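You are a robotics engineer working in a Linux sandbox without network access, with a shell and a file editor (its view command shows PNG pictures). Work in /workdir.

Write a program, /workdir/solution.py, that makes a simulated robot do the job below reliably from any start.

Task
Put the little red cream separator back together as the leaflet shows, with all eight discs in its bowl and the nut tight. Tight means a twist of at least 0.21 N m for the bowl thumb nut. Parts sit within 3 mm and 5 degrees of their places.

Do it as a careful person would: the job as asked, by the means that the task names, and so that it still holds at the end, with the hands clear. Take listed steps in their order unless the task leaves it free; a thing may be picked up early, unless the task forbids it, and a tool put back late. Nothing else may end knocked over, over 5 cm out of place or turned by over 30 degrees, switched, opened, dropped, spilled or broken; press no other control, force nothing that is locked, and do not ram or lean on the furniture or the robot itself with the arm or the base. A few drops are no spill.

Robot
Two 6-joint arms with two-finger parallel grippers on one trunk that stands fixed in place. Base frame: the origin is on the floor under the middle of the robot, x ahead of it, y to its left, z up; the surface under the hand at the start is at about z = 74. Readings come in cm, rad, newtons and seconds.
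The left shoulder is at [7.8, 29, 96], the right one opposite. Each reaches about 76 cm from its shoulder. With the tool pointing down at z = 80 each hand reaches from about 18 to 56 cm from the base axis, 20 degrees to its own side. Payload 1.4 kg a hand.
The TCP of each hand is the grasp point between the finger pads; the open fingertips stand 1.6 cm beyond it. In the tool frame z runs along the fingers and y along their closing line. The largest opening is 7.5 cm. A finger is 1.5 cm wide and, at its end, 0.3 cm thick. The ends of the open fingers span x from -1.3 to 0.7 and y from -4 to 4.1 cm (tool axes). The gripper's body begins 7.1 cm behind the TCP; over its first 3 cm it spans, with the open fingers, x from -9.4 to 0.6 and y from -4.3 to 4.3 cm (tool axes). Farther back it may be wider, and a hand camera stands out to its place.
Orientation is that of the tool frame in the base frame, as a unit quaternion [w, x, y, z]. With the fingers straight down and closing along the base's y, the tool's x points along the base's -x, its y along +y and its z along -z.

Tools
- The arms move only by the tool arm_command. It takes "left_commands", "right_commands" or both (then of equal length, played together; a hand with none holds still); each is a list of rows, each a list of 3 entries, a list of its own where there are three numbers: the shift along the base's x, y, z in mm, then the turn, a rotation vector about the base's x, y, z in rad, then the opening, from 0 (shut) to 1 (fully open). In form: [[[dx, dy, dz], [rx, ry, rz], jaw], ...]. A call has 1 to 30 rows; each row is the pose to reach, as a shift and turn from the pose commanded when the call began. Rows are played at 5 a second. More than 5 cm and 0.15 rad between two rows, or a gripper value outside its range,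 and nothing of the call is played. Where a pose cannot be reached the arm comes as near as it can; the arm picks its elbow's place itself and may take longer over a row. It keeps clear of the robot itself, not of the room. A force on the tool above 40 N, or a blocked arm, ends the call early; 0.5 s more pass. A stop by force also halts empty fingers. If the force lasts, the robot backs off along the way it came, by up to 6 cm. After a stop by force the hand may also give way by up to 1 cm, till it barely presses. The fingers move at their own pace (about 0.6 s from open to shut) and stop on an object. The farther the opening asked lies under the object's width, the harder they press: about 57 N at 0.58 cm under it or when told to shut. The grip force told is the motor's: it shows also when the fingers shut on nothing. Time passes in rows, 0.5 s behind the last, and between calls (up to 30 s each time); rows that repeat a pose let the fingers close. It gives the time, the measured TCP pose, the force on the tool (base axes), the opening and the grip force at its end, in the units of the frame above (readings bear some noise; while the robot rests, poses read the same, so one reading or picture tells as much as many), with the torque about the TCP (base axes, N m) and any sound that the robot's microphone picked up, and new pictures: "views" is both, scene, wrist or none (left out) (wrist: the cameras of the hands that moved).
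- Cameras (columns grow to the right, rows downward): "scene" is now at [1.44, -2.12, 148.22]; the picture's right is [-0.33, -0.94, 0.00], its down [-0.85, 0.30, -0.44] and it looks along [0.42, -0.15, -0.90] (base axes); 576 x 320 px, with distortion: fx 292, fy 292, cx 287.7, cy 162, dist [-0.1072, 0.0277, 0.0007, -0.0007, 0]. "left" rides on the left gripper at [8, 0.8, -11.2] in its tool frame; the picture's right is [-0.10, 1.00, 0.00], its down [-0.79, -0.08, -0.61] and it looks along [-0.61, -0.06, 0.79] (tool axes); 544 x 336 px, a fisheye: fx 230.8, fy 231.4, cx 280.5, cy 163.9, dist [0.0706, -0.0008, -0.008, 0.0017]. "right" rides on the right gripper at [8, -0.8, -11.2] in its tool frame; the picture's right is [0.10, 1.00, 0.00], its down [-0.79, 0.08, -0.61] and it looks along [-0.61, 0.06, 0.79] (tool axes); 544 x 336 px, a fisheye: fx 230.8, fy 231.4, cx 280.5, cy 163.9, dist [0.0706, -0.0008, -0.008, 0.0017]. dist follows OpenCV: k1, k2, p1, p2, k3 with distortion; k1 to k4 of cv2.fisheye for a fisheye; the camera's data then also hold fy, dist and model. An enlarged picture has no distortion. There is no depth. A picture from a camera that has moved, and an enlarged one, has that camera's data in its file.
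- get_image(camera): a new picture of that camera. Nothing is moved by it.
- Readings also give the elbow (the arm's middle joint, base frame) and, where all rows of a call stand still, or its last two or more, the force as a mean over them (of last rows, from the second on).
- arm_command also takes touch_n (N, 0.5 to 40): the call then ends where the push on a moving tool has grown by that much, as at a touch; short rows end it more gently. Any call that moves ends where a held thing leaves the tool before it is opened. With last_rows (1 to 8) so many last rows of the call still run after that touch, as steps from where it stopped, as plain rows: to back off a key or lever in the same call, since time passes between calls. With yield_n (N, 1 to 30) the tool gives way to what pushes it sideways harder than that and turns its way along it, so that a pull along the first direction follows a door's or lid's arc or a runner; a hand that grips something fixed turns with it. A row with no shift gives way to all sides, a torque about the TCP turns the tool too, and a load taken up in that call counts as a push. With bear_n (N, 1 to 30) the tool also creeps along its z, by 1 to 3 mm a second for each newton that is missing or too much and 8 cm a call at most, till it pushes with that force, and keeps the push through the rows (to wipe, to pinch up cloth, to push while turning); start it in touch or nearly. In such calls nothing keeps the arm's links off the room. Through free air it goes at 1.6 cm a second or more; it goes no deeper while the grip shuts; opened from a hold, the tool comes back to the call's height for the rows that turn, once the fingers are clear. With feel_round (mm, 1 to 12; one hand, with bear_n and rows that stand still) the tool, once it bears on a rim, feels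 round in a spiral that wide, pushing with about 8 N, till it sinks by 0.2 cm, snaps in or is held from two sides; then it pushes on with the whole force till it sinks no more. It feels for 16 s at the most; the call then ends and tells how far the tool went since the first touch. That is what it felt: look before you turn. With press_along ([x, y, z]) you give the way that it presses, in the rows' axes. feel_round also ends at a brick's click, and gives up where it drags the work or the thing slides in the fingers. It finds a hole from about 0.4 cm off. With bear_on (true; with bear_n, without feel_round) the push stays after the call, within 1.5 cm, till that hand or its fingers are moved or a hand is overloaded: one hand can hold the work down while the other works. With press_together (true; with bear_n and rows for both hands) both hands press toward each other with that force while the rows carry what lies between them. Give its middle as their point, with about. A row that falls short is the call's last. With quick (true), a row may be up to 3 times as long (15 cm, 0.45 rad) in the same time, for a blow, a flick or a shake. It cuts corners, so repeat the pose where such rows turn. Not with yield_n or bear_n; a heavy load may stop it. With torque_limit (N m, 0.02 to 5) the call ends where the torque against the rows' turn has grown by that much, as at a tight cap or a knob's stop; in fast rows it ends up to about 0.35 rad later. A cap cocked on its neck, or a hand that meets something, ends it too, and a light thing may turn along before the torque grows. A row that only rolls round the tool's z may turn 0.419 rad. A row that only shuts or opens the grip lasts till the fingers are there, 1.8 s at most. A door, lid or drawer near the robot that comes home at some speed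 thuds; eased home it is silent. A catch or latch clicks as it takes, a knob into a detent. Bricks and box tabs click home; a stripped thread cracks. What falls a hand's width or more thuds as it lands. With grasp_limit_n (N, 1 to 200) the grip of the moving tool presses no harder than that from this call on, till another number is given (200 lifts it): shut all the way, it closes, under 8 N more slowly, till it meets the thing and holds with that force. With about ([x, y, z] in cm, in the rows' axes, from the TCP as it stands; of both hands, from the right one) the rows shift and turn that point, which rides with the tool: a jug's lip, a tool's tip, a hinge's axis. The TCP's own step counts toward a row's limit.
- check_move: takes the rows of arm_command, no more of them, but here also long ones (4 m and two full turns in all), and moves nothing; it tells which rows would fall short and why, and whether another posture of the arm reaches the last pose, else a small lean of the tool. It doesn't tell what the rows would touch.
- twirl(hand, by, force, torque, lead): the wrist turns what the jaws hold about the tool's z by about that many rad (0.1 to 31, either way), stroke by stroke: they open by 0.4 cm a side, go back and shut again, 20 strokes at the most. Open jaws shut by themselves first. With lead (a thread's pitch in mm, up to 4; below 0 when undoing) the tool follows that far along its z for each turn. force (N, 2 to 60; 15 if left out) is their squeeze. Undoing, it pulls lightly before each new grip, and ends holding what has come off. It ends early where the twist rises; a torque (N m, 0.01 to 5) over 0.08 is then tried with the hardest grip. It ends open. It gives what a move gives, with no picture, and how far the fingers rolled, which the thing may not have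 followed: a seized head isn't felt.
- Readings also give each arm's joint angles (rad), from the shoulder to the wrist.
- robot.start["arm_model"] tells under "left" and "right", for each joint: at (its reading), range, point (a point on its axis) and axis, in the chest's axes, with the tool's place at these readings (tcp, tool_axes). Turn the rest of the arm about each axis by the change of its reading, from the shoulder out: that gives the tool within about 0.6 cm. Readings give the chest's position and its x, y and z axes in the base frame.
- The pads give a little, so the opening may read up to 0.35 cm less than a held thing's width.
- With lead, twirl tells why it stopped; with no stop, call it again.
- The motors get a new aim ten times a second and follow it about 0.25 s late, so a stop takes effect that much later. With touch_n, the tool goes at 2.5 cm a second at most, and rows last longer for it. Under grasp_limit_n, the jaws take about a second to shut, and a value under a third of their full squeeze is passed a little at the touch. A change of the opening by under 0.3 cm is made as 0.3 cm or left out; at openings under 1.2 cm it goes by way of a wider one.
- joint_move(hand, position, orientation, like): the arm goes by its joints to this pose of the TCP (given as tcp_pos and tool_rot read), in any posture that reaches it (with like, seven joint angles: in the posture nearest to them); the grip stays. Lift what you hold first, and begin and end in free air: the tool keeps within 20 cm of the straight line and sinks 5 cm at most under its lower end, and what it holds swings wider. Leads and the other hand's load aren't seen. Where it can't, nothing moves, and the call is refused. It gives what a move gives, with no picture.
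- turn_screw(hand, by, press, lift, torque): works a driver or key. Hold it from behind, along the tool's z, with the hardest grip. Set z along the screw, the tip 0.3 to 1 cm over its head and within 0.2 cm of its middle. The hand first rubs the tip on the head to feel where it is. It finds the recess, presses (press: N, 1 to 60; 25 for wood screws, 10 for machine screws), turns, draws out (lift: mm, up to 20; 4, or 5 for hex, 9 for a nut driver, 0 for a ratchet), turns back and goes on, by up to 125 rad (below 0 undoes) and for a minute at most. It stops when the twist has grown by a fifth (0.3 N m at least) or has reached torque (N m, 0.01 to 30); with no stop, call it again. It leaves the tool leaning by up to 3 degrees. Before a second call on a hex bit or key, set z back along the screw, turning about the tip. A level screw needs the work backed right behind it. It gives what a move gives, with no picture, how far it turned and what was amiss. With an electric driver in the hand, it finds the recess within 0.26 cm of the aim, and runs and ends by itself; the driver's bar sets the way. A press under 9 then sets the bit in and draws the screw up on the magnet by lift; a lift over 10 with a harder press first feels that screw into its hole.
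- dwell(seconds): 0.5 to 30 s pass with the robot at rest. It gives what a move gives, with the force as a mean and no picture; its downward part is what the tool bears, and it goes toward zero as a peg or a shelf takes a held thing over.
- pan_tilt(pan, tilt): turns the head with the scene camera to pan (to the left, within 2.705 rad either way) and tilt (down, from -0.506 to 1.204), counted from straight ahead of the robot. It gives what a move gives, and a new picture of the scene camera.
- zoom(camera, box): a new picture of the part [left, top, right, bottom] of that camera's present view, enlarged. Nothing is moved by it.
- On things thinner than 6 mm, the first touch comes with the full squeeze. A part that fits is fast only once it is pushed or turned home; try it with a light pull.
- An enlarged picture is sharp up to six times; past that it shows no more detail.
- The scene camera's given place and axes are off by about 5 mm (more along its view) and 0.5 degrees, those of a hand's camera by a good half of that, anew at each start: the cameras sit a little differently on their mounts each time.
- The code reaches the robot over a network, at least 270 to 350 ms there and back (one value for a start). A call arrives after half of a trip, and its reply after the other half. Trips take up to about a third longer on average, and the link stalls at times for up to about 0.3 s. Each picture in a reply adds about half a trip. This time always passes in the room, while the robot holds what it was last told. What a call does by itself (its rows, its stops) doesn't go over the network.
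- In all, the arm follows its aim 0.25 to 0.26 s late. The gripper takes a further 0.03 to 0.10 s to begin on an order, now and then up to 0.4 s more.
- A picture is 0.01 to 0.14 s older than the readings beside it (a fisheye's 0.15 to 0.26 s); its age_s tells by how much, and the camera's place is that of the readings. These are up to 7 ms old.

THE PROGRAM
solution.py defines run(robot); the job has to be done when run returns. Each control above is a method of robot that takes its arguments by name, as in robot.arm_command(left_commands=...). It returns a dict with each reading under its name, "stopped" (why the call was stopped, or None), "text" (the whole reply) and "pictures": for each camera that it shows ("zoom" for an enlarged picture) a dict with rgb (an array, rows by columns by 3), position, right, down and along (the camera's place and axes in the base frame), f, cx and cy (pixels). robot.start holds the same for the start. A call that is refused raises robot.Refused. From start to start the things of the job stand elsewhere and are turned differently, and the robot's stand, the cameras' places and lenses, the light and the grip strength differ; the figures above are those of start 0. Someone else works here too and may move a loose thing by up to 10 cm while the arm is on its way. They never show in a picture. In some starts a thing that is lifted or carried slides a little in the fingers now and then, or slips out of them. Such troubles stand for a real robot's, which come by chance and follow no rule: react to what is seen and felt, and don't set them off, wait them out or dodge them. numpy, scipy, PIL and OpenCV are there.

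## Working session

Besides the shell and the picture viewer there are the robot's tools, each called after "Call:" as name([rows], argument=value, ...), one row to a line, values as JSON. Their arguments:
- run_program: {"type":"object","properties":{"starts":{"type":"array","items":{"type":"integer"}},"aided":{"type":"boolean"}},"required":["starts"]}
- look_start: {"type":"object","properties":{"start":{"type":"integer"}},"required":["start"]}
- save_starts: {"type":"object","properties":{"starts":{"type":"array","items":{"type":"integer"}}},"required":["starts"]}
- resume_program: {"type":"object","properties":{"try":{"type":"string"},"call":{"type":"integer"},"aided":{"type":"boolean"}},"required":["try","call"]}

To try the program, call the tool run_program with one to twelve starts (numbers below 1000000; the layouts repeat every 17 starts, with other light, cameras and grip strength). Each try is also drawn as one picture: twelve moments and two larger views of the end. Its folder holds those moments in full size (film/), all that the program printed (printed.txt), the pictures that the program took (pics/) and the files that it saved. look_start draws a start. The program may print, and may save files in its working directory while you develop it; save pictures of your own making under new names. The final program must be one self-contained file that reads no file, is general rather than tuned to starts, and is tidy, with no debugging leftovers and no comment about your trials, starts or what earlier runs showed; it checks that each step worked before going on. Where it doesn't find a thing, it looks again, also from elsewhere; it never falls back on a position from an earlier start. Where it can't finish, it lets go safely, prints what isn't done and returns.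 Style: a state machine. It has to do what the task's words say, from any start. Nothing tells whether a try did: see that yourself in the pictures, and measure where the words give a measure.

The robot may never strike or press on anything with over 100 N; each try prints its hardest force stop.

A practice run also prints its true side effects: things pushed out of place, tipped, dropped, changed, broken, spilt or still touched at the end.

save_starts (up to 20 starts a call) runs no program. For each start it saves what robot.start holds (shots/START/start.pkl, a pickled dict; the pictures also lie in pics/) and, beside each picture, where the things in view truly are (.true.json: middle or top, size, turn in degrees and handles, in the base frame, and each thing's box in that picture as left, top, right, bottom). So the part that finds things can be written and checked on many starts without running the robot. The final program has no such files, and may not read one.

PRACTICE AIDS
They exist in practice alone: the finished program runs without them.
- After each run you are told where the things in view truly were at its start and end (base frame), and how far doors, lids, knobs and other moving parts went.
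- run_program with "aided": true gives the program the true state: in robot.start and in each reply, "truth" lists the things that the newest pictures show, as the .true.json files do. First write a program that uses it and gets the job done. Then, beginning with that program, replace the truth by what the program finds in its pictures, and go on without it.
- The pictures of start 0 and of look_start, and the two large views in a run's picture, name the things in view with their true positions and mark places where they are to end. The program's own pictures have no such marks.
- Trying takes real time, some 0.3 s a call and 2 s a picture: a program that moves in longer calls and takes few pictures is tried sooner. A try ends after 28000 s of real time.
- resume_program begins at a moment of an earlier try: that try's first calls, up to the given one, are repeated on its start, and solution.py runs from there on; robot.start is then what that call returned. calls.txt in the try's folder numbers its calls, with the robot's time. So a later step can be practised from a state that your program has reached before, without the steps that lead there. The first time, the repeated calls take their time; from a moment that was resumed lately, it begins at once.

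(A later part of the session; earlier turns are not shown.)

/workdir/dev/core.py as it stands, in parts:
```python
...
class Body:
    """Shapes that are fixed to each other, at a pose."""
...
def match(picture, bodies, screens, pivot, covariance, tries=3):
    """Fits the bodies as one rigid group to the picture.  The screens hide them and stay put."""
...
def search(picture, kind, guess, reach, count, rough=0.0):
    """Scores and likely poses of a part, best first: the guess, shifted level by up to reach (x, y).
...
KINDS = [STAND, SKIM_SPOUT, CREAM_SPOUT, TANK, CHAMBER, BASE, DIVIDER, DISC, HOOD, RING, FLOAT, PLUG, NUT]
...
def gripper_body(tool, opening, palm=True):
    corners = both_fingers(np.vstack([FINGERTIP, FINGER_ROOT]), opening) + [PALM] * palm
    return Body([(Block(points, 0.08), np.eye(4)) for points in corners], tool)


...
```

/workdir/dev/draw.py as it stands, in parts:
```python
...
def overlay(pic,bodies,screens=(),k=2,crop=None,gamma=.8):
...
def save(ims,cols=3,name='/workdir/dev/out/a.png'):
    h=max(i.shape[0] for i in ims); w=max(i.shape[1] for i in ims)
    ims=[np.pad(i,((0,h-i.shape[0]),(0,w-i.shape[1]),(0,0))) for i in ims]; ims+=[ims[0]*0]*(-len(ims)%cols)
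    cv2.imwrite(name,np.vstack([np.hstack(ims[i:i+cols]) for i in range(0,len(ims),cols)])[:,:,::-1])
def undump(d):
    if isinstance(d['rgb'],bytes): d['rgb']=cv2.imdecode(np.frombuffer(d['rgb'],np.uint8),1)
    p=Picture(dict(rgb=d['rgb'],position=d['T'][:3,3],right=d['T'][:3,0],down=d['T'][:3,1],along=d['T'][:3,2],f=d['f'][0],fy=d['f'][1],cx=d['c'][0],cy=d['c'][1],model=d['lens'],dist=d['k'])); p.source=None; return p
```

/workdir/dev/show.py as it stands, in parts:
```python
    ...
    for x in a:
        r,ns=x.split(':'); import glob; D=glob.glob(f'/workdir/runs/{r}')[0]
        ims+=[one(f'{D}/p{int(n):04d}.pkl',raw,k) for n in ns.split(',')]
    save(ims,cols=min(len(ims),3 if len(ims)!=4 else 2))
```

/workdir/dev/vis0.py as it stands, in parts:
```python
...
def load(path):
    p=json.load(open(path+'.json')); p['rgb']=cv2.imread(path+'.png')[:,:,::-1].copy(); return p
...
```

View /workdir/dev/out/b.png

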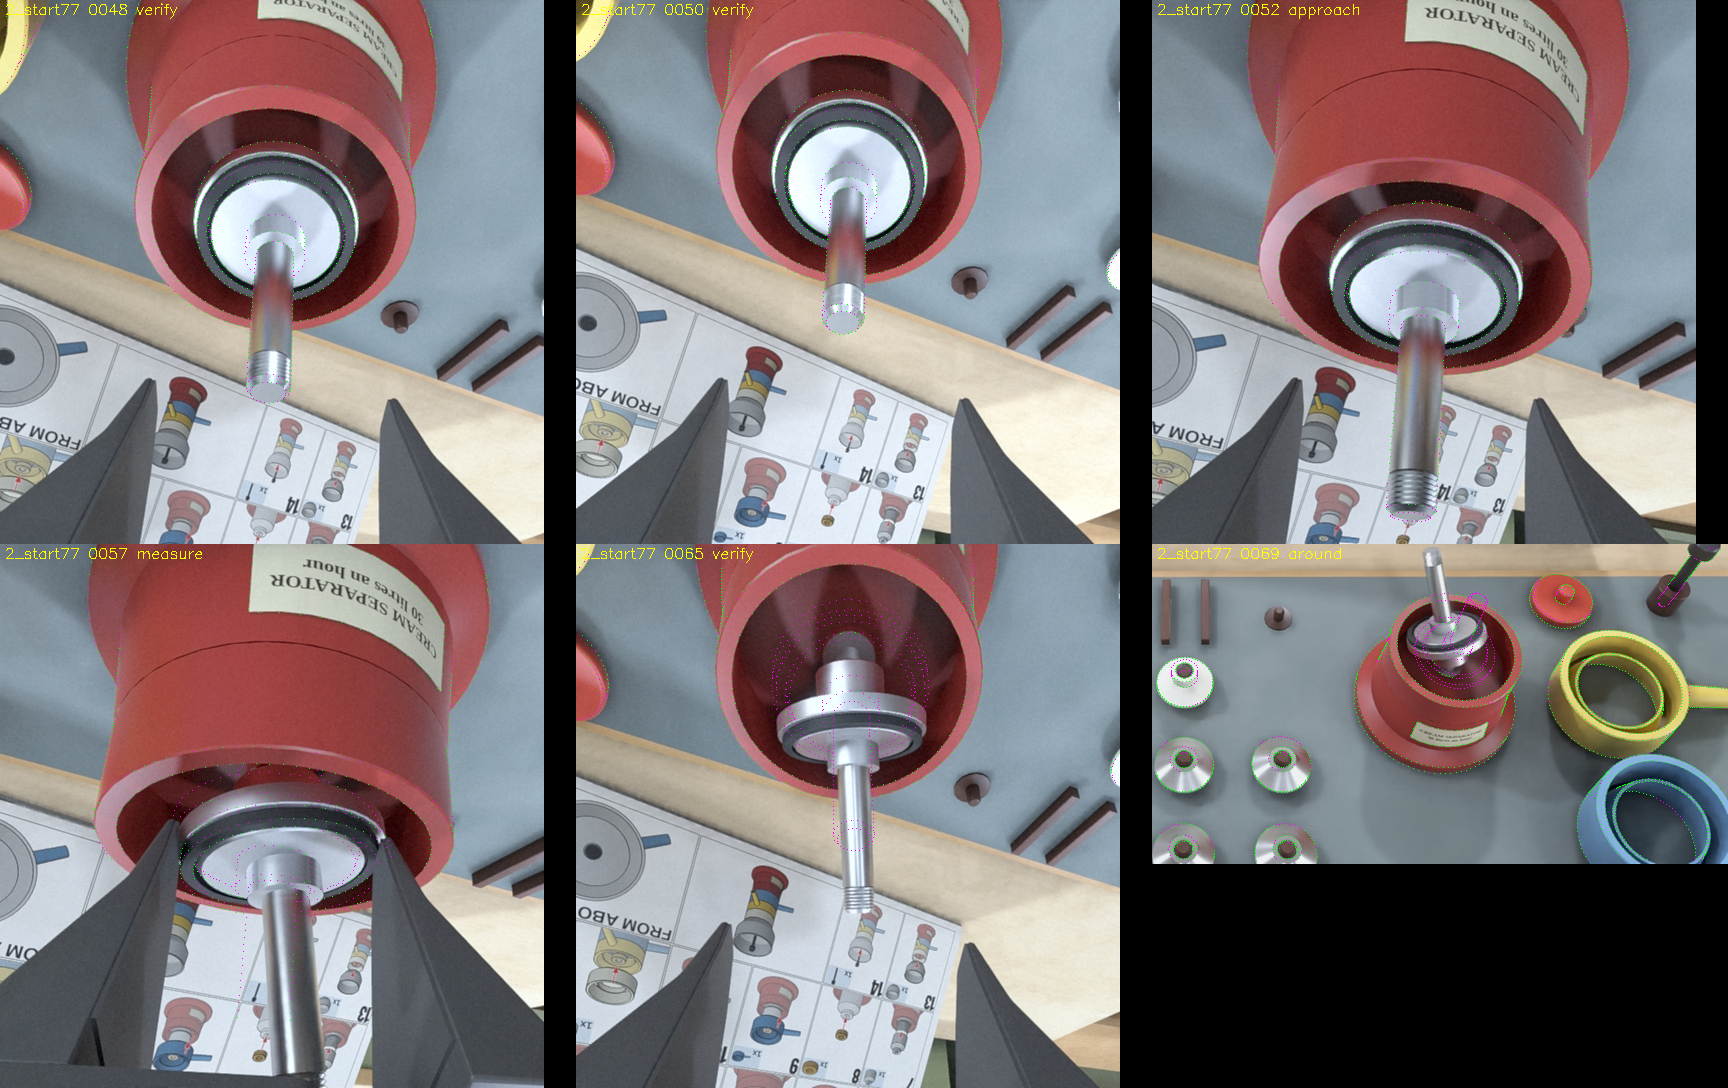

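```bash
cd /workdir/dev; cat > zoomshow.py <<'E'
# crops round the held part / seat, enlarged:  zoomshow.py [-r] RUN:n,n
import sys,pickle,glob
from draw import *
K={k.name:k for k in KINDS}
a=sys.argv[1:]; raw='-r' in a; size=int(([x[2:] for x in a if x.startswith('-s')] or [520])[0]); k=int(([x[2:] for x in a if x.startswith('-k')] or [3])[0]); ims=[]
for x in [x for x in a if x[0]!='-']:
    r,ns=x.split(':'); D=glob.glob(f'/workdir/runs/{r}')[0]
    for n in ns.split(','):
        d=pickle.load(open(f'{D}/p{int(n):04d}.pkl','rb')); p=undump(d); B=[Body(K[m].pieces,T) for m,T,h in d['parts']]
        if d['held']: B.append(Body(K[d['held'][0]].pieces,d['held'][1]))
        sc=[gripper_body(d['tool'],d['width'])] if d['tool'] is not None else []
        im=overlay(p,[] if raw else B,sc,k=k,crop=(B[-1].middle,size)); im=np.ascontiguousarray(im)
        cv2.putText(im,D[-9:]+' '+n+' '+d['what'],(4,14),0,.5,(255,255,0),1); ims.append(im)
save(ims,cols=min(len(ims),3 if len(ims)!=4 else 2))
E
python3 zoomshow.py 032_start72:277,283,285,289,291,295; cd ..; grep -h -A8 "step 12" runs/032_*/log.txt | grep measure | cut -c1-150; for s in runs/032_*; do sed -n '/step 12/,/brace/p' $s/log.txt | grep "measure\|verify" | tail -4| cut -c1-140; echo; done
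```

```text
  [232 557s] measure fit(0.56/55 [-0.03  0.03 -0.07] [-0.5 -0.5 -0. ]) [-0.02  0.02 -0.07] [-0.5 -0.5 -0. ]
  [256 627s] measure fit(0.64/57 [-0.01 -0.02 -0.41] [-2.8  4.6 -0. ]) [-0.06 -0.05 -0.42] [-2.8  4.6 -0. ]
  [236 585s] measure fit(0.58/53 [ 0.04  0.02 -0.02] [ 0.1 -0.8 -0. ]) [ 0.05  0.02 -0.02] [ 0.1 -0.8 -0. ]
  [283 672s] measure fit(0.54/59 [ 0.32  0.23 -0.29] [ 1.1 -1.8  0. ]) [ 0.35  0.24 -0.28] [ 1.1 -1.8  0. ]
  [257 636s] measure fit(0.66/59 [ 0.04  0.   -0.07] [ 0.2 -0.1 -0. ]) [ 0.04  0.   -0.07] [ 0.2 -0.1 -0. ]
  [278 660s] measure fit(0.59/52 [0.05 0.01 0.02] [-0.1  0.2 -0. ]) [0.05 0.01 0.02] [-0.1  0.2 -0. ]
  [308 735s] measure fit(0.62/52 [ 0.06  0.   -0.03] [ 0.1  0.1 -0. ]) [ 0.06  0.01 -0.03] [ 0.1  0.1 -0. ]
  [329 779s] measure fit(0.56/67 [ 0.05  0.01 -0.09] [ 0.9 -2.7  0.1]) [ 0.05  0.   -0.13] [ 0.9 -2.7  0.1]
  [350 841s] measure fit(0.43/75 [ 0.02 -0.   -0.03] [  3.6 -10.5   4.1]) [0.02 0.01 0.02] [-1.1  3.  -0.7]
  [370 901s] measure fit(0.63/58 [ 0.03  0.   -0.05] [ 0.1 -0.1 -0. ]) [ 0.03  0.   -0.05] [ 0.1 -0.1 -0. ]
  [240 562s] measure fit(0.52/57 [0.01 0.01 0.  ] [ 0.4 -0.8 -0. ]) [0.02 0.01 0.  ] [ 0.4 -0.8 -0. ]
  [232 531s] measure fit(0.60/57 [-0.   -0.   -0.02] [-0.1 -0.6 -0. ]) [ 0.   -0.   -0.02] [-0.1 -0.6 -0. ]
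  [233 553s] measure fit(0.66/53 [ 0.01 -0.01 -0.07] [-0. -0. -0.]) [ 0.01 -0.01 -0.07] [-0. -0. -0.]
  [282 714s] measure fit(0.58/56 [ 0.03  0.01 -0.01] [0.  0.3 0. ]) [ 0.03  0.02 -0.01] [0.  0.3 0. ]
  [328 781s] measure fit(0.55/53 [0.02 0.01 0.01] [ 0.4 -0.2  0. ]) [0.02 0.01 0.01] [ 0.4 -0.2  0. ]
  [232 557s] measure fit(0.56/55 [-0.03  0.03 -0.07] [-0.5 -0.5 -0. ]) [-0.02  0.02 -0.07] [-0.5 -0.5 -0. ]
  [234 559s] measure fit(0.58/55 [-0.  0.  0.] [-0.1  0.1 -0. ]) [-0.  0.  0.] [-0.1  0.1 -0. ]
  [241 577s] verify 0.57 0.00 [-0.03  0.03  0.03] [-0.4 -0.4 -0. ]

  [256 627s] measure fit(0.64/57 [-0.01 -0.02 -0.41] [-2.8  4.6 -0. ]) [-0.06 -0.05 -0.42] [-2.8  4.6 -0. ]
  [258 631s] measure fit(0.66/57 [ 0.05  0.03 -0.04] [-0.1  0.3  0. ]) [ 0.04  0.03 -0.04] [-0.1  0.3  0. ]
  [264 642s] verify 0.69 0.00 [-0.03 -0.03  0.04] [ 0.3 -0.4  0. ]

  [236 585s] measure fit(0.58/53 [ 0.04  0.02 -0.02] [ 0.1 -0.8 -0. ]) [ 0.05  0.02 -0.02] [ 0.1 -0.8 -0. ]
  [238 587s] measure fit(0.58/53 [ 0.04  0.02 -0.03] [-0.  -0.2  0. ]) [ 0.04  0.02 -0.03] [-0.  -0.2  0. ]
  [244 598s] verify 0.70 0.00 [-0.02 -0.01  0.04] [ 0.3 -0.6 -0. ]

  [283 672s] measure fit(0.54/59 [ 0.32  0.23 -0.29] [ 1.1 -1.8  0. ]) [ 0.35  0.24 -0.28] [ 1.1 -1.8  0. ]
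  [285 675s] measure fit(0.51/59 [ 0.01  0.   -0.01] [-0.  -0.1 -0. ]) [ 0.01  0.   -0.01] [-0.  -0.1 -0. ]
  [289 681s] verify  [ 0.  0. -0.] [-0.  0. -0.]
  [291 684s] verify  [ 0.  0. -0.] [-0.  0. -0.]

  [257 636s] measure fit(0.66/59 [ 0.04  0.   -0.07] [ 0.2 -0.1 -0. ]) [ 0.04  0.   -0.07] [ 0.2 -0.1 -0. ]
  [259 639s] measure fit(0.64/59 [ 0.05  0.01 -0.04] [ 0.1 -0.3  0. ]) [ 0.06  0.01 -0.04] [ 0.1 -0.3  0. ]
  [266 653s] verify 0.66 0.00 [ 0.02  0.02 -0.01] [-0.  -0.6 -0. ]

  [350 841s] measure fit(0.43/75 [ 0.02 -0.   -0.03] [  3.6 -10.5   4.1]) [0.02 0.01 0.02] [-1.1  3.  -0.7]
  [370 901s] measure fit(0.63/58 [ 0.03  0.   -0.05] [ 0.1 -0.1 -0. ]) [ 0.03  0.   -0.05] [ 0.1 -0.1 -0. ]
  [372 904s] measure fit(0.63/59 [ 0.04  0.02 -0.03] [ 0.1 -0.2  0. ]) [ 0.04  0.02 -0.03] [ 0.1 -0.2  0. ]
  [379 917s] verify 0.71 0.00 [-0.01 -0.01  0.03] [ 0.1 -0.5 -0. ]

  [240 562s] measure fit(0.52/57 [0.01 0.01 0.  ] [ 0.4 -0.8 -0. ]) [0.02 0.01 0.  ] [ 0.4 -0.8 -0. ]
  [242 564s] measure fit(0.51/57 [ 0.04  0.02 -0.03] [ 0.1 -0.2 -0. ]) [ 0.05  0.02 -0.03] [ 0.1 -0.2 -0. ]
  [247 574s] verify 0.62 0.00 [-0.01  0.01  0.01] [ 0.3 -0.6 -0. ]


  [232 531s] measure fit(0.60/57 [-0.   -0.   -0.02] [-0.1 -0.6 -0. ]) [ 0.   -0.   -0.02] [-0.1 -0.6 -0. ]
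  [234 533s] measure fit(0.62/57 [ 0.02 -0.02 -0.02] [ 0.1 -0.1  0. ]) [ 0.02 -0.01 -0.02] [ 0.1 -0.1  0. ]
  [241 552s] verify 0.63 0.00 [-0.    0.01  0.  ] [-0.2 -0.5  0. ]

  [233 553s] measure fit(0.66/53 [ 0.01 -0.01 -0.07] [-0. -0. -0.]) [ 0.01 -0.01 -0.07] [-0. -0. -0.]
  [235 556s] measure fit(0.65/53 [ 0.01 -0.01 -0.01] [ 0.1 -0.   0. ]) [ 0.01 -0.01 -0.01] [ 0.1 -0.   0. ]
  [240 567s] verify 0.65 0.00 [-0.03  0.02  0.03] [-0.2 -0.5  0. ]

  [282 714s] measure fit(0.58/56 [ 0.03  0.01 -0.01] [0.  0.3 0. ]) [ 0.03  0.02 -0.01] [0.  0.3 0. ]
  [284 716s] measure fit(0.60/56 [ 0.01  0.01 -0.01] [ 0.  -0.1  0. ]) [ 0.01  0.01 -0.01] [ 0.  -0.1  0. ]
  [291 730s] verify 0.63 0.00 [0.01 0.01 0.02] [ 0.2 -0.5  0. ]

  [328 781s] measure fit(0.55/53 [0.02 0.01 0.01] [ 0.4 -0.2  0. ]) [0.02 0.01 0.01] [ 0.4 -0.2  0. ]
  [330 784s] measure fit(0.57/53 [ 0.02  0.01 -0.01] [ 0.2 -0.2  0. ]) [ 0.02  0.01 -0.01] [ 0.2 -0.2  0. ]
  [335 795s] verify 0.69 0.00 [-0.02 -0.04  0.01] [ 0.4 -0.5  0. ]
```

View /workdir/dev/out/a.png

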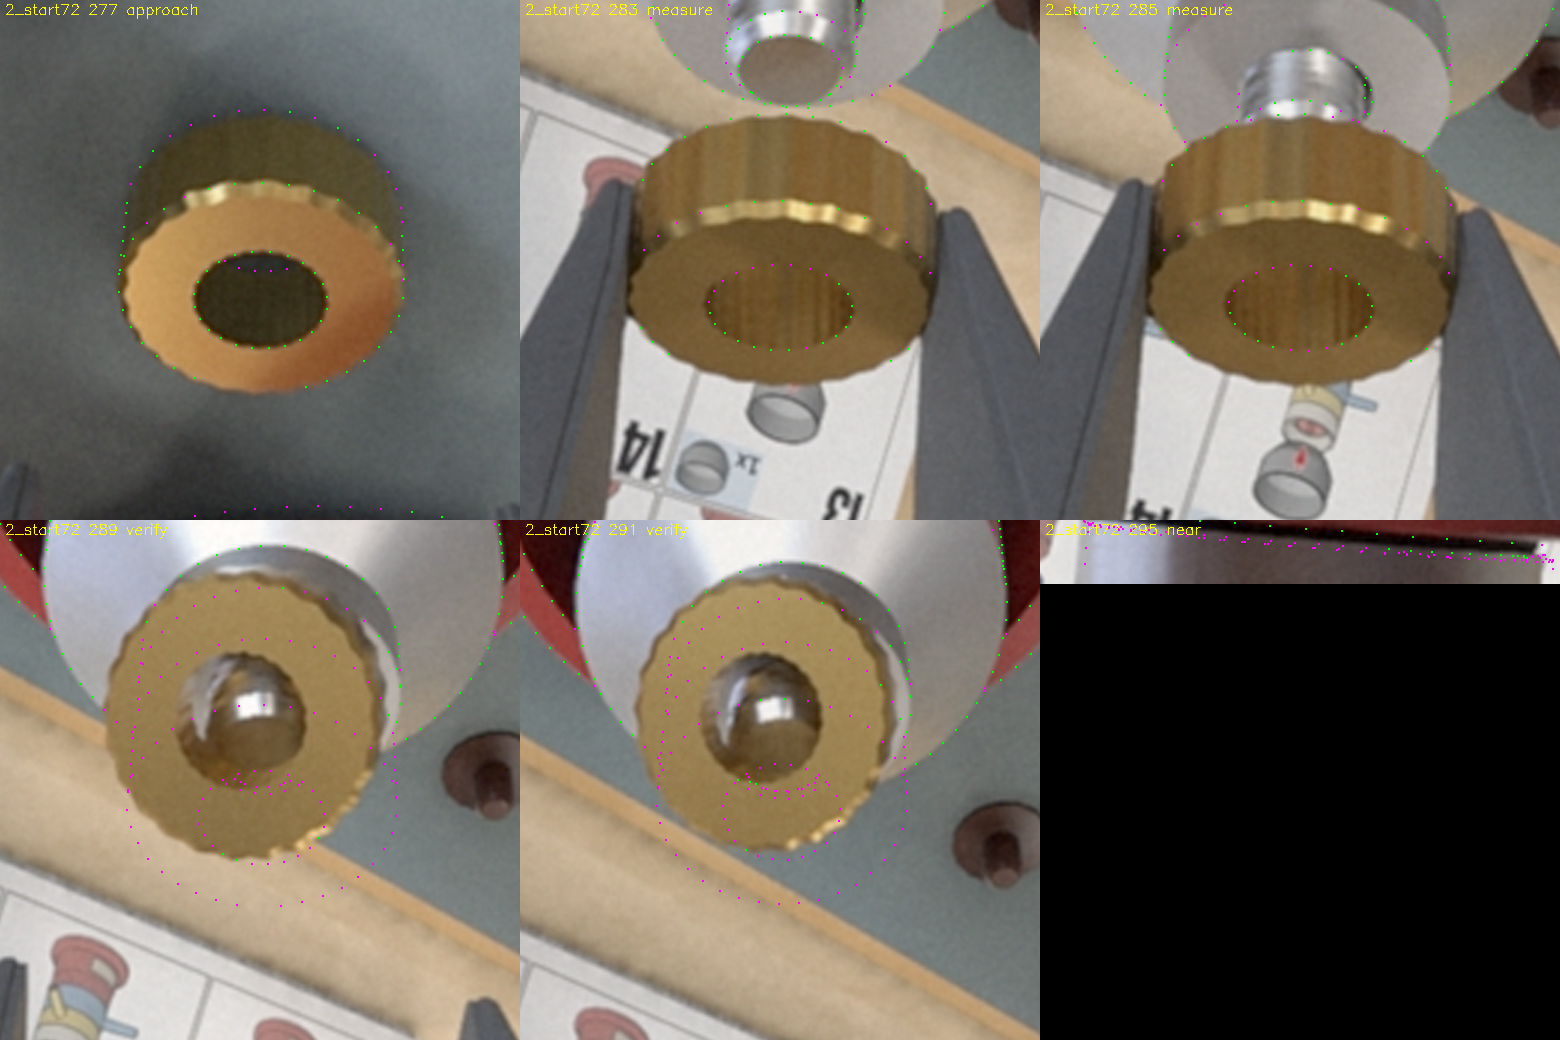

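```bash
cd /workdir; cat > dev/t56.py <<'E'
import glob,re,numpy as np,collections
D=collections.defaultdict(list)
for f in sorted(glob.glob('/workdir/runs/0[23][279]_*/log.txt')):
    kind=None; first=False
    for l in open(f):
        m=re.match(r'== step (\d+) (.*?) (left|right)',l)
        if m: kind=m[2]; first=True; tilt=re.search(r'tilt (\d+)',l)[1]
        m=re.search(r'\[(\d+) \d+s\] measure fit\(([\d.]+)/(\d+) \[.*?\] \[.*?\]\) \[(.*?)\] \[(.*?)\]',l) or re.search(r'\[(\d+) \d+s\] measure .*fit\(([\d.]+)/(\d+) \[(.*?)\] \[(.*?)\]\)',l)
        if m and first and float(m[2])>.42:
            first=False; D[kind].append((f.split('/')[-2][1:],int(m[1]),float(m[2]),np.array(m[4].split(),float),np.array(m[5].split(),float),tilt))
for k,L in D.items():
    h=np.array([np.hypot(*x[3][:2]) for x in L]); z=np.array([x[3][2] for x in L])
    print('%-16s n%d horiz med %.2f p90 %.2f  z med %.2f sd %.2f'%(k,len(L),np.median(h),np.percentile(h,90),np.median(z),z.std()))
    if 'ring' in k: continue
    for x in L:
        if np.hypot(*x[3][:2])>.2 or abs(x[3][2])>.27: print('      ',x[0],x[1],x[2],x[3],x[4],'t',x[5])
E
python3 dev/t56.py; for f in runs/0[23][279]_*/log.txt; do sed -n '/step 1 /,/step 2 /p' $f | grep "descend\|verify\|closed\|setback" | sed -n '3,$p' | sed 's/ F.*//; s/.*s\] //' | tr '\n' '|' | cut -c1-330 | sed "s#^#${f:5:11} #"; echo; done
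```

```text
bowl base        n39 horiz med 0.08 p90 0.20  z med 0.04 sd 0.31
       22_start0 22 0.63 [ 0.07 -0.07 -1.79] [-1.3 -1.3 -0. ] t 25
       22_start11 22 0.6 [-0.21  0.18 -0.02] [-0.5 -0.3  0. ] t 25
       27_start18 22 0.54 [-0.33  0.25 -0.  ] [-0.7 -0.8 -0. ] t 25
       29_start35 24 0.64 [-0.26  0.19 -0.  ] [-0.4 -0.2  0. ] t 25
       29_start45 21 0.63 [-0.15  0.11 -0.67] [-0.4 -0.5 -0. ] t 25
       32_start69 24 0.64 [-0.23  0.18 -0.11] [-0.9 -1.  -0. ] t 25
bowl ring        n47 horiz med 0.17 p90 0.29  z med -0.07 sd 0.13
bowl hood        n31 horiz med 0.05 p90 0.08  z med -0.01 sd 0.07
       32_start84 297 0.74 [-0.05 -0.01 -0.28] [0.1 0.4 0. ] t 25
thumb nut        n31 horiz med 0.04 p90 0.13  z med -0.02 sd 0.10
       32_start70 256 0.64 [-0.06 -0.05 -0.42] [-2.8  4.6 -0. ] t 20
       32_start72 283 0.54 [ 0.35  0.24 -0.28] [ 1.1 -1.8  0. ] t 20
skim milk spout  n24 horiz med 0.10 p90 0.26  z med 0.00 sd 0.12
       29_start41 258 0.76 [-0.06  0.24 -0.06] [ 0.2 -0.6  0.5] t 5
       29_start42 367 0.63 [ 0.15 -0.18 -0.03] [ 0.8 -0.9 -0.5] t 10
       32_start71 359 0.82 [0.03 0.27 0.15] [-1.3 -1.3  0.7] t 5
       32_start74 422 0.73 [ 0.01 -0.37  0.03] [-0.1 -0.6 -4.5] t 0
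       32_start75 529 0.83 [ 0.03  0.22 -0.01] [-0.6 -0.9  0.5] t 5
       32_start79 398 0.51 [ 0.56 -0.36 -0.44] [-2.1 -2.8 -1.5] t 30
       32_start81 357 0.64 [ 0.21 -0.06  0.15] [ 0.8 -0.8 -1.9] t 15
cream spout      n24 horiz med 0.06 p90 0.13  z med 0.02 sd 0.05
float chamber    n24 horiz med 0.09 p90 0.17  z med 0.01 sd 0.08
       29_start43 439 0.63 [0.22 0.14 0.01] [-0.3 -0.3  0.6] t 10
       32_start69 515 0.71 [-0.06 -0.2  -0.03] [-1.2 -1.1 -0.3] t 30
float            n39 horiz med 0.03 p90 0.08  z med 0.02 sd 0.13
       22_start4 70 0.52 [-0.23 -0.16  0.39] [ 0.4 -0.8  0. ] t 25
       29_start50 551 0.6 [-0.05 -0.03 -0.61] [ 0.1  0.1 -0. ] t 30
cone disc        n253 horiz med 0.06 p90 0.15  z med 0.00 sd 0.08
       27_start23 204 0.67 [0.2  0.03 0.06] [0.2 1.9 0. ] t 20
       27_start25 141 0.62 [ 0.18  0.13 -0.04] [-3.4 12.  -0.6] t 15
       27_start30 189 0.58 [ 0.22 -0.19 -0.03] [ 4.6  4.7 -0. ] t 25
       27_start31 225 0.43 [0.04 0.02 0.28] [-1.8  5.7  0. ] t 45
       27_start31 244 0.63 [0.22 0.07 0.12] [-0.6  0.7  0. ] t 35
       27_start33 126 0.52 [0.17 0.13 0.09] [ 5.5 -0.3  0.2] t 20
       29_start37 107 0.52 [0.23 0.09 0.08] [-0.8  5.1 -0. ] t 10
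       29_start37 231 0.46 [ 0.25  0.1  -0.06] [-1.6  2.4  0.1] t 20
       29_start42 91 0.6 [0.19 0.08 0.05] [ 3.9  2.2 -0. ] t 10
       29_start42 157 0.55 [-0.27 -0.14  0.2 ] [-1.4 15.7 -1. ] t 30
       29_start43 160 0.69 [0.22 0.08 0.17] [ 0.2 12.3 -0.7] t 20
       32_start69 81 0.56 [ 0.17 -0.15  0.03] [ 6.5  5.4 -0.2] t 25
       32_start69 116 0.57 [-0.07  0.07 -0.47] [-0.8 -1.4  0. ] t 25
       32_start70 180 0.58 [ 0.01 -0.01 -0.45] [ 3.1  1.5 -0. ] t 30
       32_start74 144 0.56 [ 0.21  0.04 -0.1 ] [ 0.6 10.6 -0.5] t 10
       32_start74 182 0.55 [ 0.28  0.04 -0.05] [-0.4  7.6  0.1] t 20
       32_start84 207 0.71 [ 0.19 -0.16 -0.06] [ 4.   3.4 -0. ] t 35
dividing disc    n35 horiz med 0.08 p90 0.16  z med 0.00 sd 0.08
       29_start37 331 0.44 [-0.28 -0.1   0.18] [-0.4 -0.1  0. ] t 10
tank             n23 horiz med 0.30 p90 0.54  z med -0.17 sd 0.21
       27_start25 524 0.6 [-0.45 -0.11 -0.13] [ 0.4 -0.2  1.4] t 35
       27_start27 509 0.43 [-0.24 -0.04 -0.06] [ 0.3 -0.6  0.8] t 35
       29_start35 572 0.53 [-0.03  0.02 -0.58] [-0.6 -1.1  0. ] t 45
       29_start36 524 0.67 [-0.26 -0.14 -0.17] [ 0.9 -0.2  1. ] t 35
       29_start41 322 0.57 [-0.27 -0.12 -0.42] [ 0.4 -0.8 -0.9] t 35
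       29_start43 471 0.61 [-0.59 -0.31 -0.23] [ 0.2 -0.8 -2. ] t 35
       29_start50 572 0.67 [-0.25 -0.31 -0.98] [ 0.9 -3.3  2.4] t 35
       32_start69 554 0.74 [-0.09 -0.04 -0.29] [ 0.8 -1.1  0.7] t 40
       32_start69 616 0.66 [-0.46 -0.19 -0.11] [-0.2  0.3  1. ] t 45
       32_start70 456 0.74 [-0.46 -0.04  0.01] [1.1 0.7 0.9] t 35
       32_start71 421 0.73 [-0.25 -0.21 -0.01] [-0.2 -1.3 -1. ] t 35
       32_start75 597 0.62 [-0.26 -0.12 -0.19] [-0.2  0.  -0.7] t 35
       32_start76 512 0.59 [-0.52 -0.11 -0.24] [ 0.1 -0.   1.2] t 35
       32_start79 467 0.75 [-0.46 -0.28 -0.15] [ 0.3  0.  -1.3] t 40
       32_start81 419 0.54 [-0.57 -0.17 -0.05] [ 0.5 -0.3  1.5] t 35
       32_start84 648 0.59 [-0.29 -0.11 -0.21] [ 0.4 -0.5  0.9] t 35
plug             n21 horiz med 0.12 p90 0.28  z med 0.00 sd 0.06
       32_start69 677 0.84 [ 0.16  0.23 -0.01] [ 1.2 -0.4  0. ] t 55
       32_start75 616 0.76 [ 0.2   0.09 -0.1 ] [ 0.4 -0.7  0. ] t 40
       32_start76 533 0.73 [ 0.26  0.09 -0.04] [ 0.4 -1.3 -0. ] t 40
       32_start79 485 0.85 [0.28 0.14 0.02] [ 0.6 -1.3  0. ] t 55
       32_start81 438 0.74 [0.22 0.2  0.07] [ 0.9 -0.9  0. ] t 45
       32_start82 611 0.77 [0.21 0.12 0.03] [ 0.6 -1.   0. ] t 45





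027_start17 descend 0.65 [-0.02 -0.    0.88] [ 0.2 -0.   0. ]|verify 0.63 0.00 [ 0.03 -0.    0.04] [ 0.2  0.2 -0. ] T[ 0.08  0.14 -0.06] t0 y-50.0 z[83.7, 84.1]|

027_start18 descend 0.81 [ 0.04 -0.02  0.86] [-0.  -0.1  0. ]|verify 0.58 0.00 [-0.02 -0.05  0.01] [ 0.4 -0.1  0. ] T[-0.06 -0.19 -0.03] t0 y-51.0 z[83.7, 84.1]|

027_start19 descend 0.74 [0.07 0.05 0.78] [-0.1 -0.1 -0. ]|verify 0.50 0.00 [0.11 0.17 0.07] [-1.8 -1.5 -0. ] T[-0.22 -0.01  0.13] t5 y-51.0 z[83.6, 84.6]|verify 0.73 0.00 [0.11 0.16 0.23] [-3.5  2.1 -0. ] T[-0.23 -0.01 -0.03] t5 y-51.0 z[83.6, 84.6]|setback does not sit right|descend [-0.05  0.04 -0.03] [-0.   0.3  0.2]|closed 5.82|descend

027_start20 descend 0.55 [0.06 0.01 0.6 ] [ 0.  -0.1 -0. ]|verify 0.65 0.00 [0.01 0.04 0.01] [-0.1 -0.  -0. ] T[ 0.49  0.35 -0.05] t0 y-157.0 z[83.7, 84.1]|

027_start21 descend 0.69 [ 0.02 -0.01  0.71] [ 0.1 -0.   0. ]|verify 0.70 0.00 [-0.01  0.04  0.05] [ 0.2  0.2 -0. ] T[-0.39  0.02 -0.04] t0 y-49.0 z[83.7, 84.1]|

027_start23 descend 0.75 [-0.03 -0.07  0.74] [-0.  0.  0.]|verify 0.68 0.00 [-0.04 -0.03  0.04] [-0.  0.  0.] T[ 0.84  0.17 -0.04] t0 y-155.0 z[83.7, 84.1]|

027_start25 descend 0.84 [ 0.02 -0.04  0.84] [ 0.1 -0.3 -0. ]|verify 0.69 0.00 [-0.06 -0.01  0.05] [-0.  -0.1 -0. ] T[-0.25  0.81 -0.02] t0 y-157.0 z[83.7, 84.1]|

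027_start26 descend 0.91 [ 0.02 -0.06  0.93] [0.1 0.1 0. ]|verify 0.72 0.00 [-0.   -0.04  0.05] [0.2 0.1 0. ] T[ 0.52 -0.18 -0.04] t0 y-159.0 z[83.7, 84.1]|

027_start27 descend 0.58 [-0.05 -0.04  0.61] [-0.3  0.2 -0. ]|verify 0.67 0.00 [-0.07 -0.1   0.13] [ 3.  -3.4  0. ] T[-0.4   0.57  0.  ] t4 y-161.0 z[83.6, 84.6]|verify 0.60 0.00 [-0.05 -0.07  0.11] [ 1.5 -2.6 -0. ] T[-0.43  0.54  0.01] t4 y-161.0 z[83.6, 84.6]|setback does not sit right|descend [ 0.08 -0.01 -0.1 ] [-0.1  0.1  0.2]|closed 5

027_start30 descend 0.71 [ 0.06 -0.05  0.97] [-0.1 -0.2  0. ]|verify 0.64 0.00 [ 0.01 -0.05  0.03] [0.4 0.1 0. ] T[-0.99 -0.63 -0.06] t0 y-40.0 z[83.7, 84.1]|

027_start31 descend 0.61 [-0.   -0.    0.87] [-0.3 -0.  -0. ]|verify 0.75 0.00 [ 0.16 -0.07  0.28] [ 2.1  3.7 -0. ] T[ 0.04  0.67 -0.06] t4 y-61.0 z[83.6, 84.6]|verify 0.75 0.00 [ 0.15 -0.05  0.28] [ 2.1  3.7 -0. ] T[ 0.06  0.65 -0.07] t4 y-61.0 z[83.6, 84.6]|setback does not sit right|descend [-0.17  0.15 -0.18] [-0.1 -0.   0.1]|closed 5.7

027_start33 descend 0.45 [0.03 0.03 0.44] [ 0.1  0.2 -0. ]|verify 0.71 0.00 [0.05 0.02 0.04] [-0.1  0.2 -0. ] T[-0.18 -1.23 -0.04] t0 y-53.0 z[83.7, 84.1]|

029_start34 descend 0.75 [-0.04 -0.02  0.76] [-0.3 -0.1 -0. ]|verify 0.65 0.00 [-0.02  0.01  0.01] [ 0.  -0.3  0. ] T[ 0.48 -0.43 -0.04] t0 y-49.0 z[83.7, 84.1]|

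029_start35 setback keeps slipping out of the fingers|descend [-0.15 -0.01 -0.11] [-0.1  0.1 -0.1]|closed 2.65|descend 0.71 [ 0.13 -0.08  0.75] [-0.3 -0.2 -0. ]|verify 0.74 0.00 [-0.01 -0.    0.08] [ 0.1  0.2 -0. ] T[-0.08 -0.19 -0.04] t0 y-37.0 z[83.7, 84.1]|

029_start36 descend 0.40 [0.11 0.1  0.47] [-0.1 -0.2  0. ]|verify 0.69 0.00 [0.03 0.04 0.05] [-0.   0.2 -0. ] T[ 0.78 -0.89 -0.04] t0 y-48.0 z[83.7, 84.1]|

029_start37 descend 0.83 [ 0.01 -0.    0.81] [ 0. -0. -0.]|verify 0.69 0.00 [-0.02 -0.01  0.01] [ 0.2 -0.2 -0. ] T[ 0.18 -0.1  -0.03] t0 y-158.0 z[83.7, 84.1]|

029_start38 descend 0.76 [-0.01 -0.01  0.76] [-0.   0.2 -0. ]|verify 0.78 0.00 [ 0.02 -0.01  0.08] [ 0.2  0.2 -0. ] T[ 0.44 -0.21 -0.04] t0 y-49.0 z[83.7, 84.1]|

029_start41 descend 0.78 [ 0.06 -0.02  0.87] [-0.   0.1  0. ]|verify 0.73 0.00 [-0.    0.01  0.07] [-0.1  0.2  0. ] T[-0.57  0.02 -0.06] t0 y-147.0 z[83.7, 84.1]|

029_start42 descend 0.84 [ 0.1  -0.01  0.85] [-0.   0.1  0. ]|verify 0.72 0.00 [-0.01  0.05  0.04] [-0.2 -0.  -0. ] T[-0.86 -0.79 -0.04] t0 y-155.0 z[83.7, 84.1]|

029_start43 descend 0.90 [-0.01 -0.01  1.  ] [-0.  -0.1  0. ]|verify 0.79 0.00 [-0.06 -0.03  0.05] [ 0.  -0.2  0. ] T[ 0.34  1.4  -0.02] t0 y-161.0 z[83.7, 84.1]|

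029_start45 setback keeps slipping out of the fingers|descend [-0.01 -0.02  0.14] [-0.2 -0.  -0. ]|closed 2.59|descend 0.65 [-0.16 -0.02  0.72] [ 0.1  0.3 -0. ]|verify 0.80 0.00 [ 0.07 -0.07  0.22] [2.4 1.9 0. ] T[ 0.23 -0.31 -0.01] t3 y-53.0 z[83.7, 84.4]|verify 0.79 0.00 [ 0.08 -0.08  0.21] [2.5 1.9 0. ] T[ 0.23 -0.3   0.  ] t3 y-53.0 z[8

029_start47 descend 0.75 [-0.09 -0.09  0.75] [-0.3 -0.1 -0. ]|verify 0.62 0.00 [ 0.01 -0.03  0.02] [0.3 0.1 0. ] T[-0.16  0.22 -0.06] t0 y-46.0 z[83.7, 84.1]|

029_start48 setback keeps slipping out of the fingers|descend [ 0.02  0.02 -0.13] [-0.3 -0.4  0.1]|closed 2.57|descend 0.78 [-0.09 -0.    1.04] [-0.1  0.1 -0. ]|verify 0.67 0.00 [ 0.1  -0.19  0.26] [3.8 1.9 0. ] T[-0.24  0.11 -0.07] t4 y-65.0 z[83.7, 84.5]|verify 0.64 0.00 [-0.   -0.06  0.3 ] [2.5 0.6 0. ] T[-0.13 -0.02 -0.11] t4 y-65.0 z[8

029_start50 descend 0.62 [ 0.06 -0.06  0.73] [-0.1 -0.   0. ]|verify 0.68 0.00 [ 0.05 -0.01  0.07] [ 0.2  0.3 -0. ] T[ 1.01  0.52 -0.08] t0 y-42.0 z[83.7, 84.1]|

032_start69 descend 0.37 [ 0.08 -0.09  0.83] [-0.1 -0.2  0. ]|verify 0.68 0.00 [ 0.02 -0.04  0.05] [0.3 0.2 0. ]|

032_start70 descend 0.76 [ 0.06 -0.02  0.78] [ 0.  0. -0.]|verify 0.67 0.00 [ 0.01 -0.    0.03] [ 0.2  0.3 -0. ]|

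032_start71 descend 0.59 [0.1  0.03 0.59] [-0.1 -0.1 -0. ]|verify 0.78 0.00 [-0.02  0.04  0.07] [-0.1  0.1  0. ]|

032_start72 descend 0.47 [ 0.03 -0.06  0.88] [-0.3 -0.4  0. ]|verify 0.65 0.00 [0.05 0.03 0.04] [-0.1  0.3 -0. ]|

032_start74 descend 0.77 [ 0.16 -0.01  0.78] [-0.1 -0.4 -0. ]|verify 0.70 0.00 [-0.    0.01  0.05] [-0.3  0.4  0. ]|

032_start75 descend 0.62 [ 0.12 -0.05  0.49] [ 0.1 -0.   0. ]|verify 0.78 0.00 [-0.01  0.02  0.08] [-0.1  0.1  0. ]|

032_start76 descend 0.85 [ 0.02 -0.07  0.92] [ 0.2 -0.1 -0. ]|verify 0.67 0.00 [-0.03  0.01  0.03] [-0.1  0.1  0. ]|

032_start77 descend 0.73 [-0.   -0.04  0.72] [-0.1  0.1  0. ]|verify 0.77 0.00 [-0.04 -0.    0.13] [ 0.3 -2.7 -0. ]|verify 0.78 0.00 [-0.03  0.    0.11] [ 0.3 -2.6 -0. ]|setback does not sit right|descend [ 0.02 -0.11 -0.  ] [ 0.   0.  -0.3]|closed 5.66|setback can't be reached|setback keeps slipping out of the fingers|setback keeps slippin

032_start79 descend 0.80 [-0.13 -0.03  0.74] [ 0.1 -0.   0. ]|verify 0.74 0.00 [ 0.01 -0.04  0.06] [ 0.4  0.3 -0. ]|

032_start81 descend 0.81 [ 0.02 -0.07  0.85] [ 0. -0. -0.]|verify 0.76 0.00 [-0.03 -0.03  0.08] [ 0.4  0.2 -0. ]|

032_start82 descend 0.53 [-0.03 -0.04  0.51] [-0.1 -0.1  0. ]|verify 0.69 0.00 [-0.03 -0.04  0.05] [0.3 0.  0. ]|

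032_start84 descend 0.74 [-0.03 -0.08  0.76] [-0. -0. -0.]|verify 0.75 0.00 [ 0.06 -0.15  0.3 ] [3.5 2.3 0. ]|verify 0.75 0.00 [ 0.06 -0.16  0.28] [3.6 2.4 0. ]|setback does not sit right|descend [ 0.06  0.04 -0.17] [-0.1  0.1  0.1]|closed 6.03|setback can't be gripped|verify 0.76 0.00 [ 0.08 -0.14  0.27] [3.5 2.3 0. ]|verify 0.76 0.00 [ 0.
```

```bash
cd /workdir; sed -n '/step 12/,/brace/p' runs/032_start75/log.txt | cut -c1-175 | grep -v "room\|at grip\|lifted"| head -75; cd dev; python3 zoomshow.py -s600 032_start75:278,280,286,288,291,299 2>&1 | tail -1; ls ../runs/032_start75/p02[789]*.pkl ../runs/032_start75/p03[0-2]*.pkl | tr '\n' ' ' | sed 's#../runs/032_start75/##g'
```

```text
== step 12 thumb nut left cost 5.5 RELAY tilt 35 at [48.68 19.26 74.9 ] lean 0
  [254 598s] approach fit(0.77/78 [-0.03  0.1   0.07] [0.1 0.1 0. ])
  [256 602s] descend [-0.21  0.09 -0.15] [0.2 0.4 0.2] F[-1.  1.  0.] g0
  [259 608s] closed 2.96 F[ 1. -0.  1.] g22
-> put_back
== step 12 thumb nut right cost 1.9 tilt 20 at [ 34.93 -23.46  74.89] lean 0
  [271 644s] approach fit(0.76/91 [-0.16 -0.22  0.12] [ 0.2 -0.2 -0. ])
  [274 651s] descend [ 0.02 -0.1  -0.05] [-0.2 -0.2  0.2] F[0. 0. 0.] g0
  [275 653s] closed 2.81 F[ 0.  0. -0.] g20
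  [278 660s] tower fit(0.80/274 [ 0.02 -0.08 -0.01] [ 0.1 -0.  -0. ]) fit(0.77/118 [ 0.01 -0.02  0.  ] [ 0.   0.1 -0. ]) fit(0.87/196 [-0.02 -0.02  0.03] [ 0.  0. -0.])
  [278 660s] measure fit(0.59/52 [0.05 0.01 0.02] [-0.1  0.2 -0. ]) [0.05 0.01 0.02] [-0.1  0.2 -0. ]
  [280 662s] tower fit(0.80/287 [-0.03  0.12  0.  ] [ 0. -0. -0.]) fit(0.74/100 [-0.01  0.05  0.01] [-0.1  0.1  0. ]) fit(0.86/191 [-0.02  0.04  0.01] [-0.1  0.   0. ])
  [280 662s] measure fit(0.61/51 [ 0.02  0.01 -0.01] [ 0.  -0.1  0. ]) [ 0.02  0.01 -0.01] [ 0.  -0.1  0. ]
  [283 670s] aim 0.10 0.18 [-0.15 -0.13 -0.47] [-0.1  0.3  0. ]
  [284 672s] descend -0.20 [0.22 0.16 0.16] [ 0.3 -0.5 -0. ] F[3. 0. 5.] g23
  [287 677s] tower fit(0.78/253 [ 0.02  0.   -0.01] [-0. -0.  0.]) fit(0.83/79 [ 0.01  0.   -0.01] [ 0. -0.  0.]) fit(0.89/175 [-0.    0.01  0.  ] [ 0.1 -0.1 -0. ])
  [287 677s] verify  [-0. -0.  0.] [-0.  0.  0.]
  [289 679s] tower fit(0.74/236 [-0.01 -0.01 -0.04] [-0. -0.  0.]) fit(0.81/87 [ 0. -0.  0.] [-0.  0. -0.]) fit(0.91/173 [-0.    0.01 -0.01] [ 0.1 -0.1  0. ])
  [289 679s] verify  [-0.  0. -0.] [-0. -0. -0.]
  [289 679s] setback is not seen on its seat
-> look_around
  [291 685s] around True [ 62.89 -23.11  75.5 ] 0.02
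-> inspect
  [293 692s] inspect True [ 63.44 -23.5   74.68] 0.62
  [293 692s] setback can't be brought to its place by either arm
-> look_around
  [295 702s] around True [ 62.88 -23.12  75.5 ] 0.01
-> inspect
  [297 709s] inspect True [ 63.45 -23.46  74.69] 0.34
== step 12 thumb nut right cost 11.1 tilt 40 at [ 63.45 -23.47  74.09] lean 0
  [299 717s] approach fit(0.76/76 [-0.01 -0.12 -0.05] [0.  0.1 0. ])
  [302 723s] descend [-0.21 -0.02 -0.29] [0.1 0.6 0.1] F[-3. -0.  1.] g0
  [305 729s] closed 2.78 F[-3. -1.  1.] g21
  [308 735s] tower fit(0.79/143 [0.04 0.01 0.08] [-0. -0. -0.]) fit(0.69/125 [-0.    0.    0.01] [-0.  0.  0.]) fit(0.79/206 [-0.02 -0.   -0.  ] [ 0.2 -0.1 -0. ])
  [308 735s] measure fit(0.62/52 [ 0.06  0.   -0.03] [ 0.1  0.1 -0. ]) [ 0.06  0.01 -0.03] [ 0.1  0.1 -0. ]
  [310 737s] tower fit(0.76/174 [-0.04  0.04 -0.02] [-0.1 -0.  -0. ]) fit(0.69/126 [-0.02  0.02 -0.  ] [-0. -0.  0.]) fit(0.79/204 [-0.02  0.01 -0.01] [ 0.1 -0.  -0. ])
  [310 737s] measure fit(0.63/52 [ 0.07  0.02 -0.02] [ 0.1 -0.2 -0. ]) [ 0.07  0.02 -0.02] [ 0.1 -0.2 -0. ]
  [311 740s] aim 0.29 0.56 [-0.01 -0.02 -0.17] [-0.1  0.  -0. ]
  [312 742s] descend -0.20 [0.2  0.07 0.09] [ 0.3 -0.4 -0. ] F[ 1. -1.  3.] g21
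   [313] SOUND heard: thud
  [315 746s] tower fit(0.82/84 [-0.01 -0.02  0.  ] [-0.1  0.  -0. ]) fit(0.87/39 [ 0.01  0.   -0.  ] [0. 0. 0.]) fit(0.83/181 [-0.03  0.    0.  ] [ 0.1 -0.  -0. ])
  [315 746s] verify  [-0. -0. -0.] [-0.  0.  0.]
  [317 748s] tower fit(0.87/52 [ 0.01 -0.03 -0.01] [-0.1  0.  -0. ]) fit(0.00/0 [0. 0. 0.] [0. 0. 0.]) fit(0.86/154 [-0.02 -0.01  0.01] [ 0.1 -0.  -0. ])
  [317 748s] verify  [-0. -0.  0.] [-0.  0. -0.]
  [317 748s] setback is not seen on its seat
-> look_around
  [319 754s] around True [ 59.71 -28.29  76.11] 87.29
-> inspect
  [321 762s] inspect True [ 59.45 -28.32  76.52] 87.22
== step 12 thumb nut right cost 9.4 GIVE tilt 110 at [ 58.89 -28.51  76.49] lean 87
  [323 769s] approach fit(0.55/90 [-0.04  0.01 -0.03] [ 0.  -0.  -0.2])
  [326 775s] descend [-0.1  -0.04 -0.07] [ 0.   0.2 -0. ] F[-3.  0.  1.] g0
  [327 777s] closed 2.81 F[ 2.  0. -0.] g22
-> hand_over
  [329 779s] measure fit(0.56/67 [ 0.05  0.01 -0.09] [ 0.9 -2.7  0.1]) [ 0.05  0.   -0.13] [ 0.9 -2.7  0.1]
  [329 779s] setback can't be turned over
-> put_back
-> inspect
  [338 810s] inspect True [ 34.71 -21.17  76.32] 88.35
== step 12 thumb nut left cost 7.7 GIVE tilt 110 at [ 34.15 -21.37  76.3 ] lean 88
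  [342 827s] approach fit(0.44/90 [-0.06 -0.03  0.46] [-0.  -0.6 -0.4])
  [346 835s] descend [0.05 0.15 0.04] [ 0.1 -0.1  0.1] F[-1.  2.  1.] g0
  [348 839s] closed 3.02 F[ 1. -1.  1.] g21
-> hand_over
  [350 841s] measure fit(0.43/75 [ 0.02 -0.   -0.03] [  3.6 -10.5   4.1]) [0.02 0.01 0.02] [-1.1  3.  -0.7]
  [350 841s] setback can't be turned over
-> put_back
-> inspect
  [360 876s] inspect True [ 34.23 -22.14  75.5 ] 0.05
== step 12 thumb nut right cost 1.8 tilt 20 at [ 34.23 -22.14  74.9 ] lean 0
  [362 884s] approach fit(0.73/89 [0.01 0.07 0.09] [ 0.  -0.1 -0. ])
  [364 888s] descend [-0.07  0.12 -0.  ] [0.1 0.2 0.4] F[0. 0. 1.] g0
  [367 895s] closed 2.99 F[1. 1. 1.] g22
  [370 901s] tower fit(0.80/255 [-0.02 -0.04 -0.04] [-0.  0.  0.]) fit(0.79/123 [ 0.01  0.   -0.01] [-0.   0.1 -0. ]) fit(0.86/201 [-0.    0.01 -0.01] [ 0.1 -0.  -0. ])
  [370 901s] measure fit(0.63/58 [ 0.03  0.   -0.05] [ 0.1 -0.1 -0. ]) [ 0.03  0.   -0.05] [ 0.1 -0.1 -0. ]
FileNotFoundError: [Errno 2] No such file or directory: '/workdir/runs/032_start75/p0286.pkl'
p0271.pkl p0278.pkl p0280.pkl p0287.pkl p0289.pkl p0291.pkl p0293.pkl p0295.pkl p0297.pkl p0299.pkl p0308.pkl p0310.pkl p0315.pkl p0317.pkl p0319.pkl p0321.pkl p0323.pkl p0329.pkl 
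```

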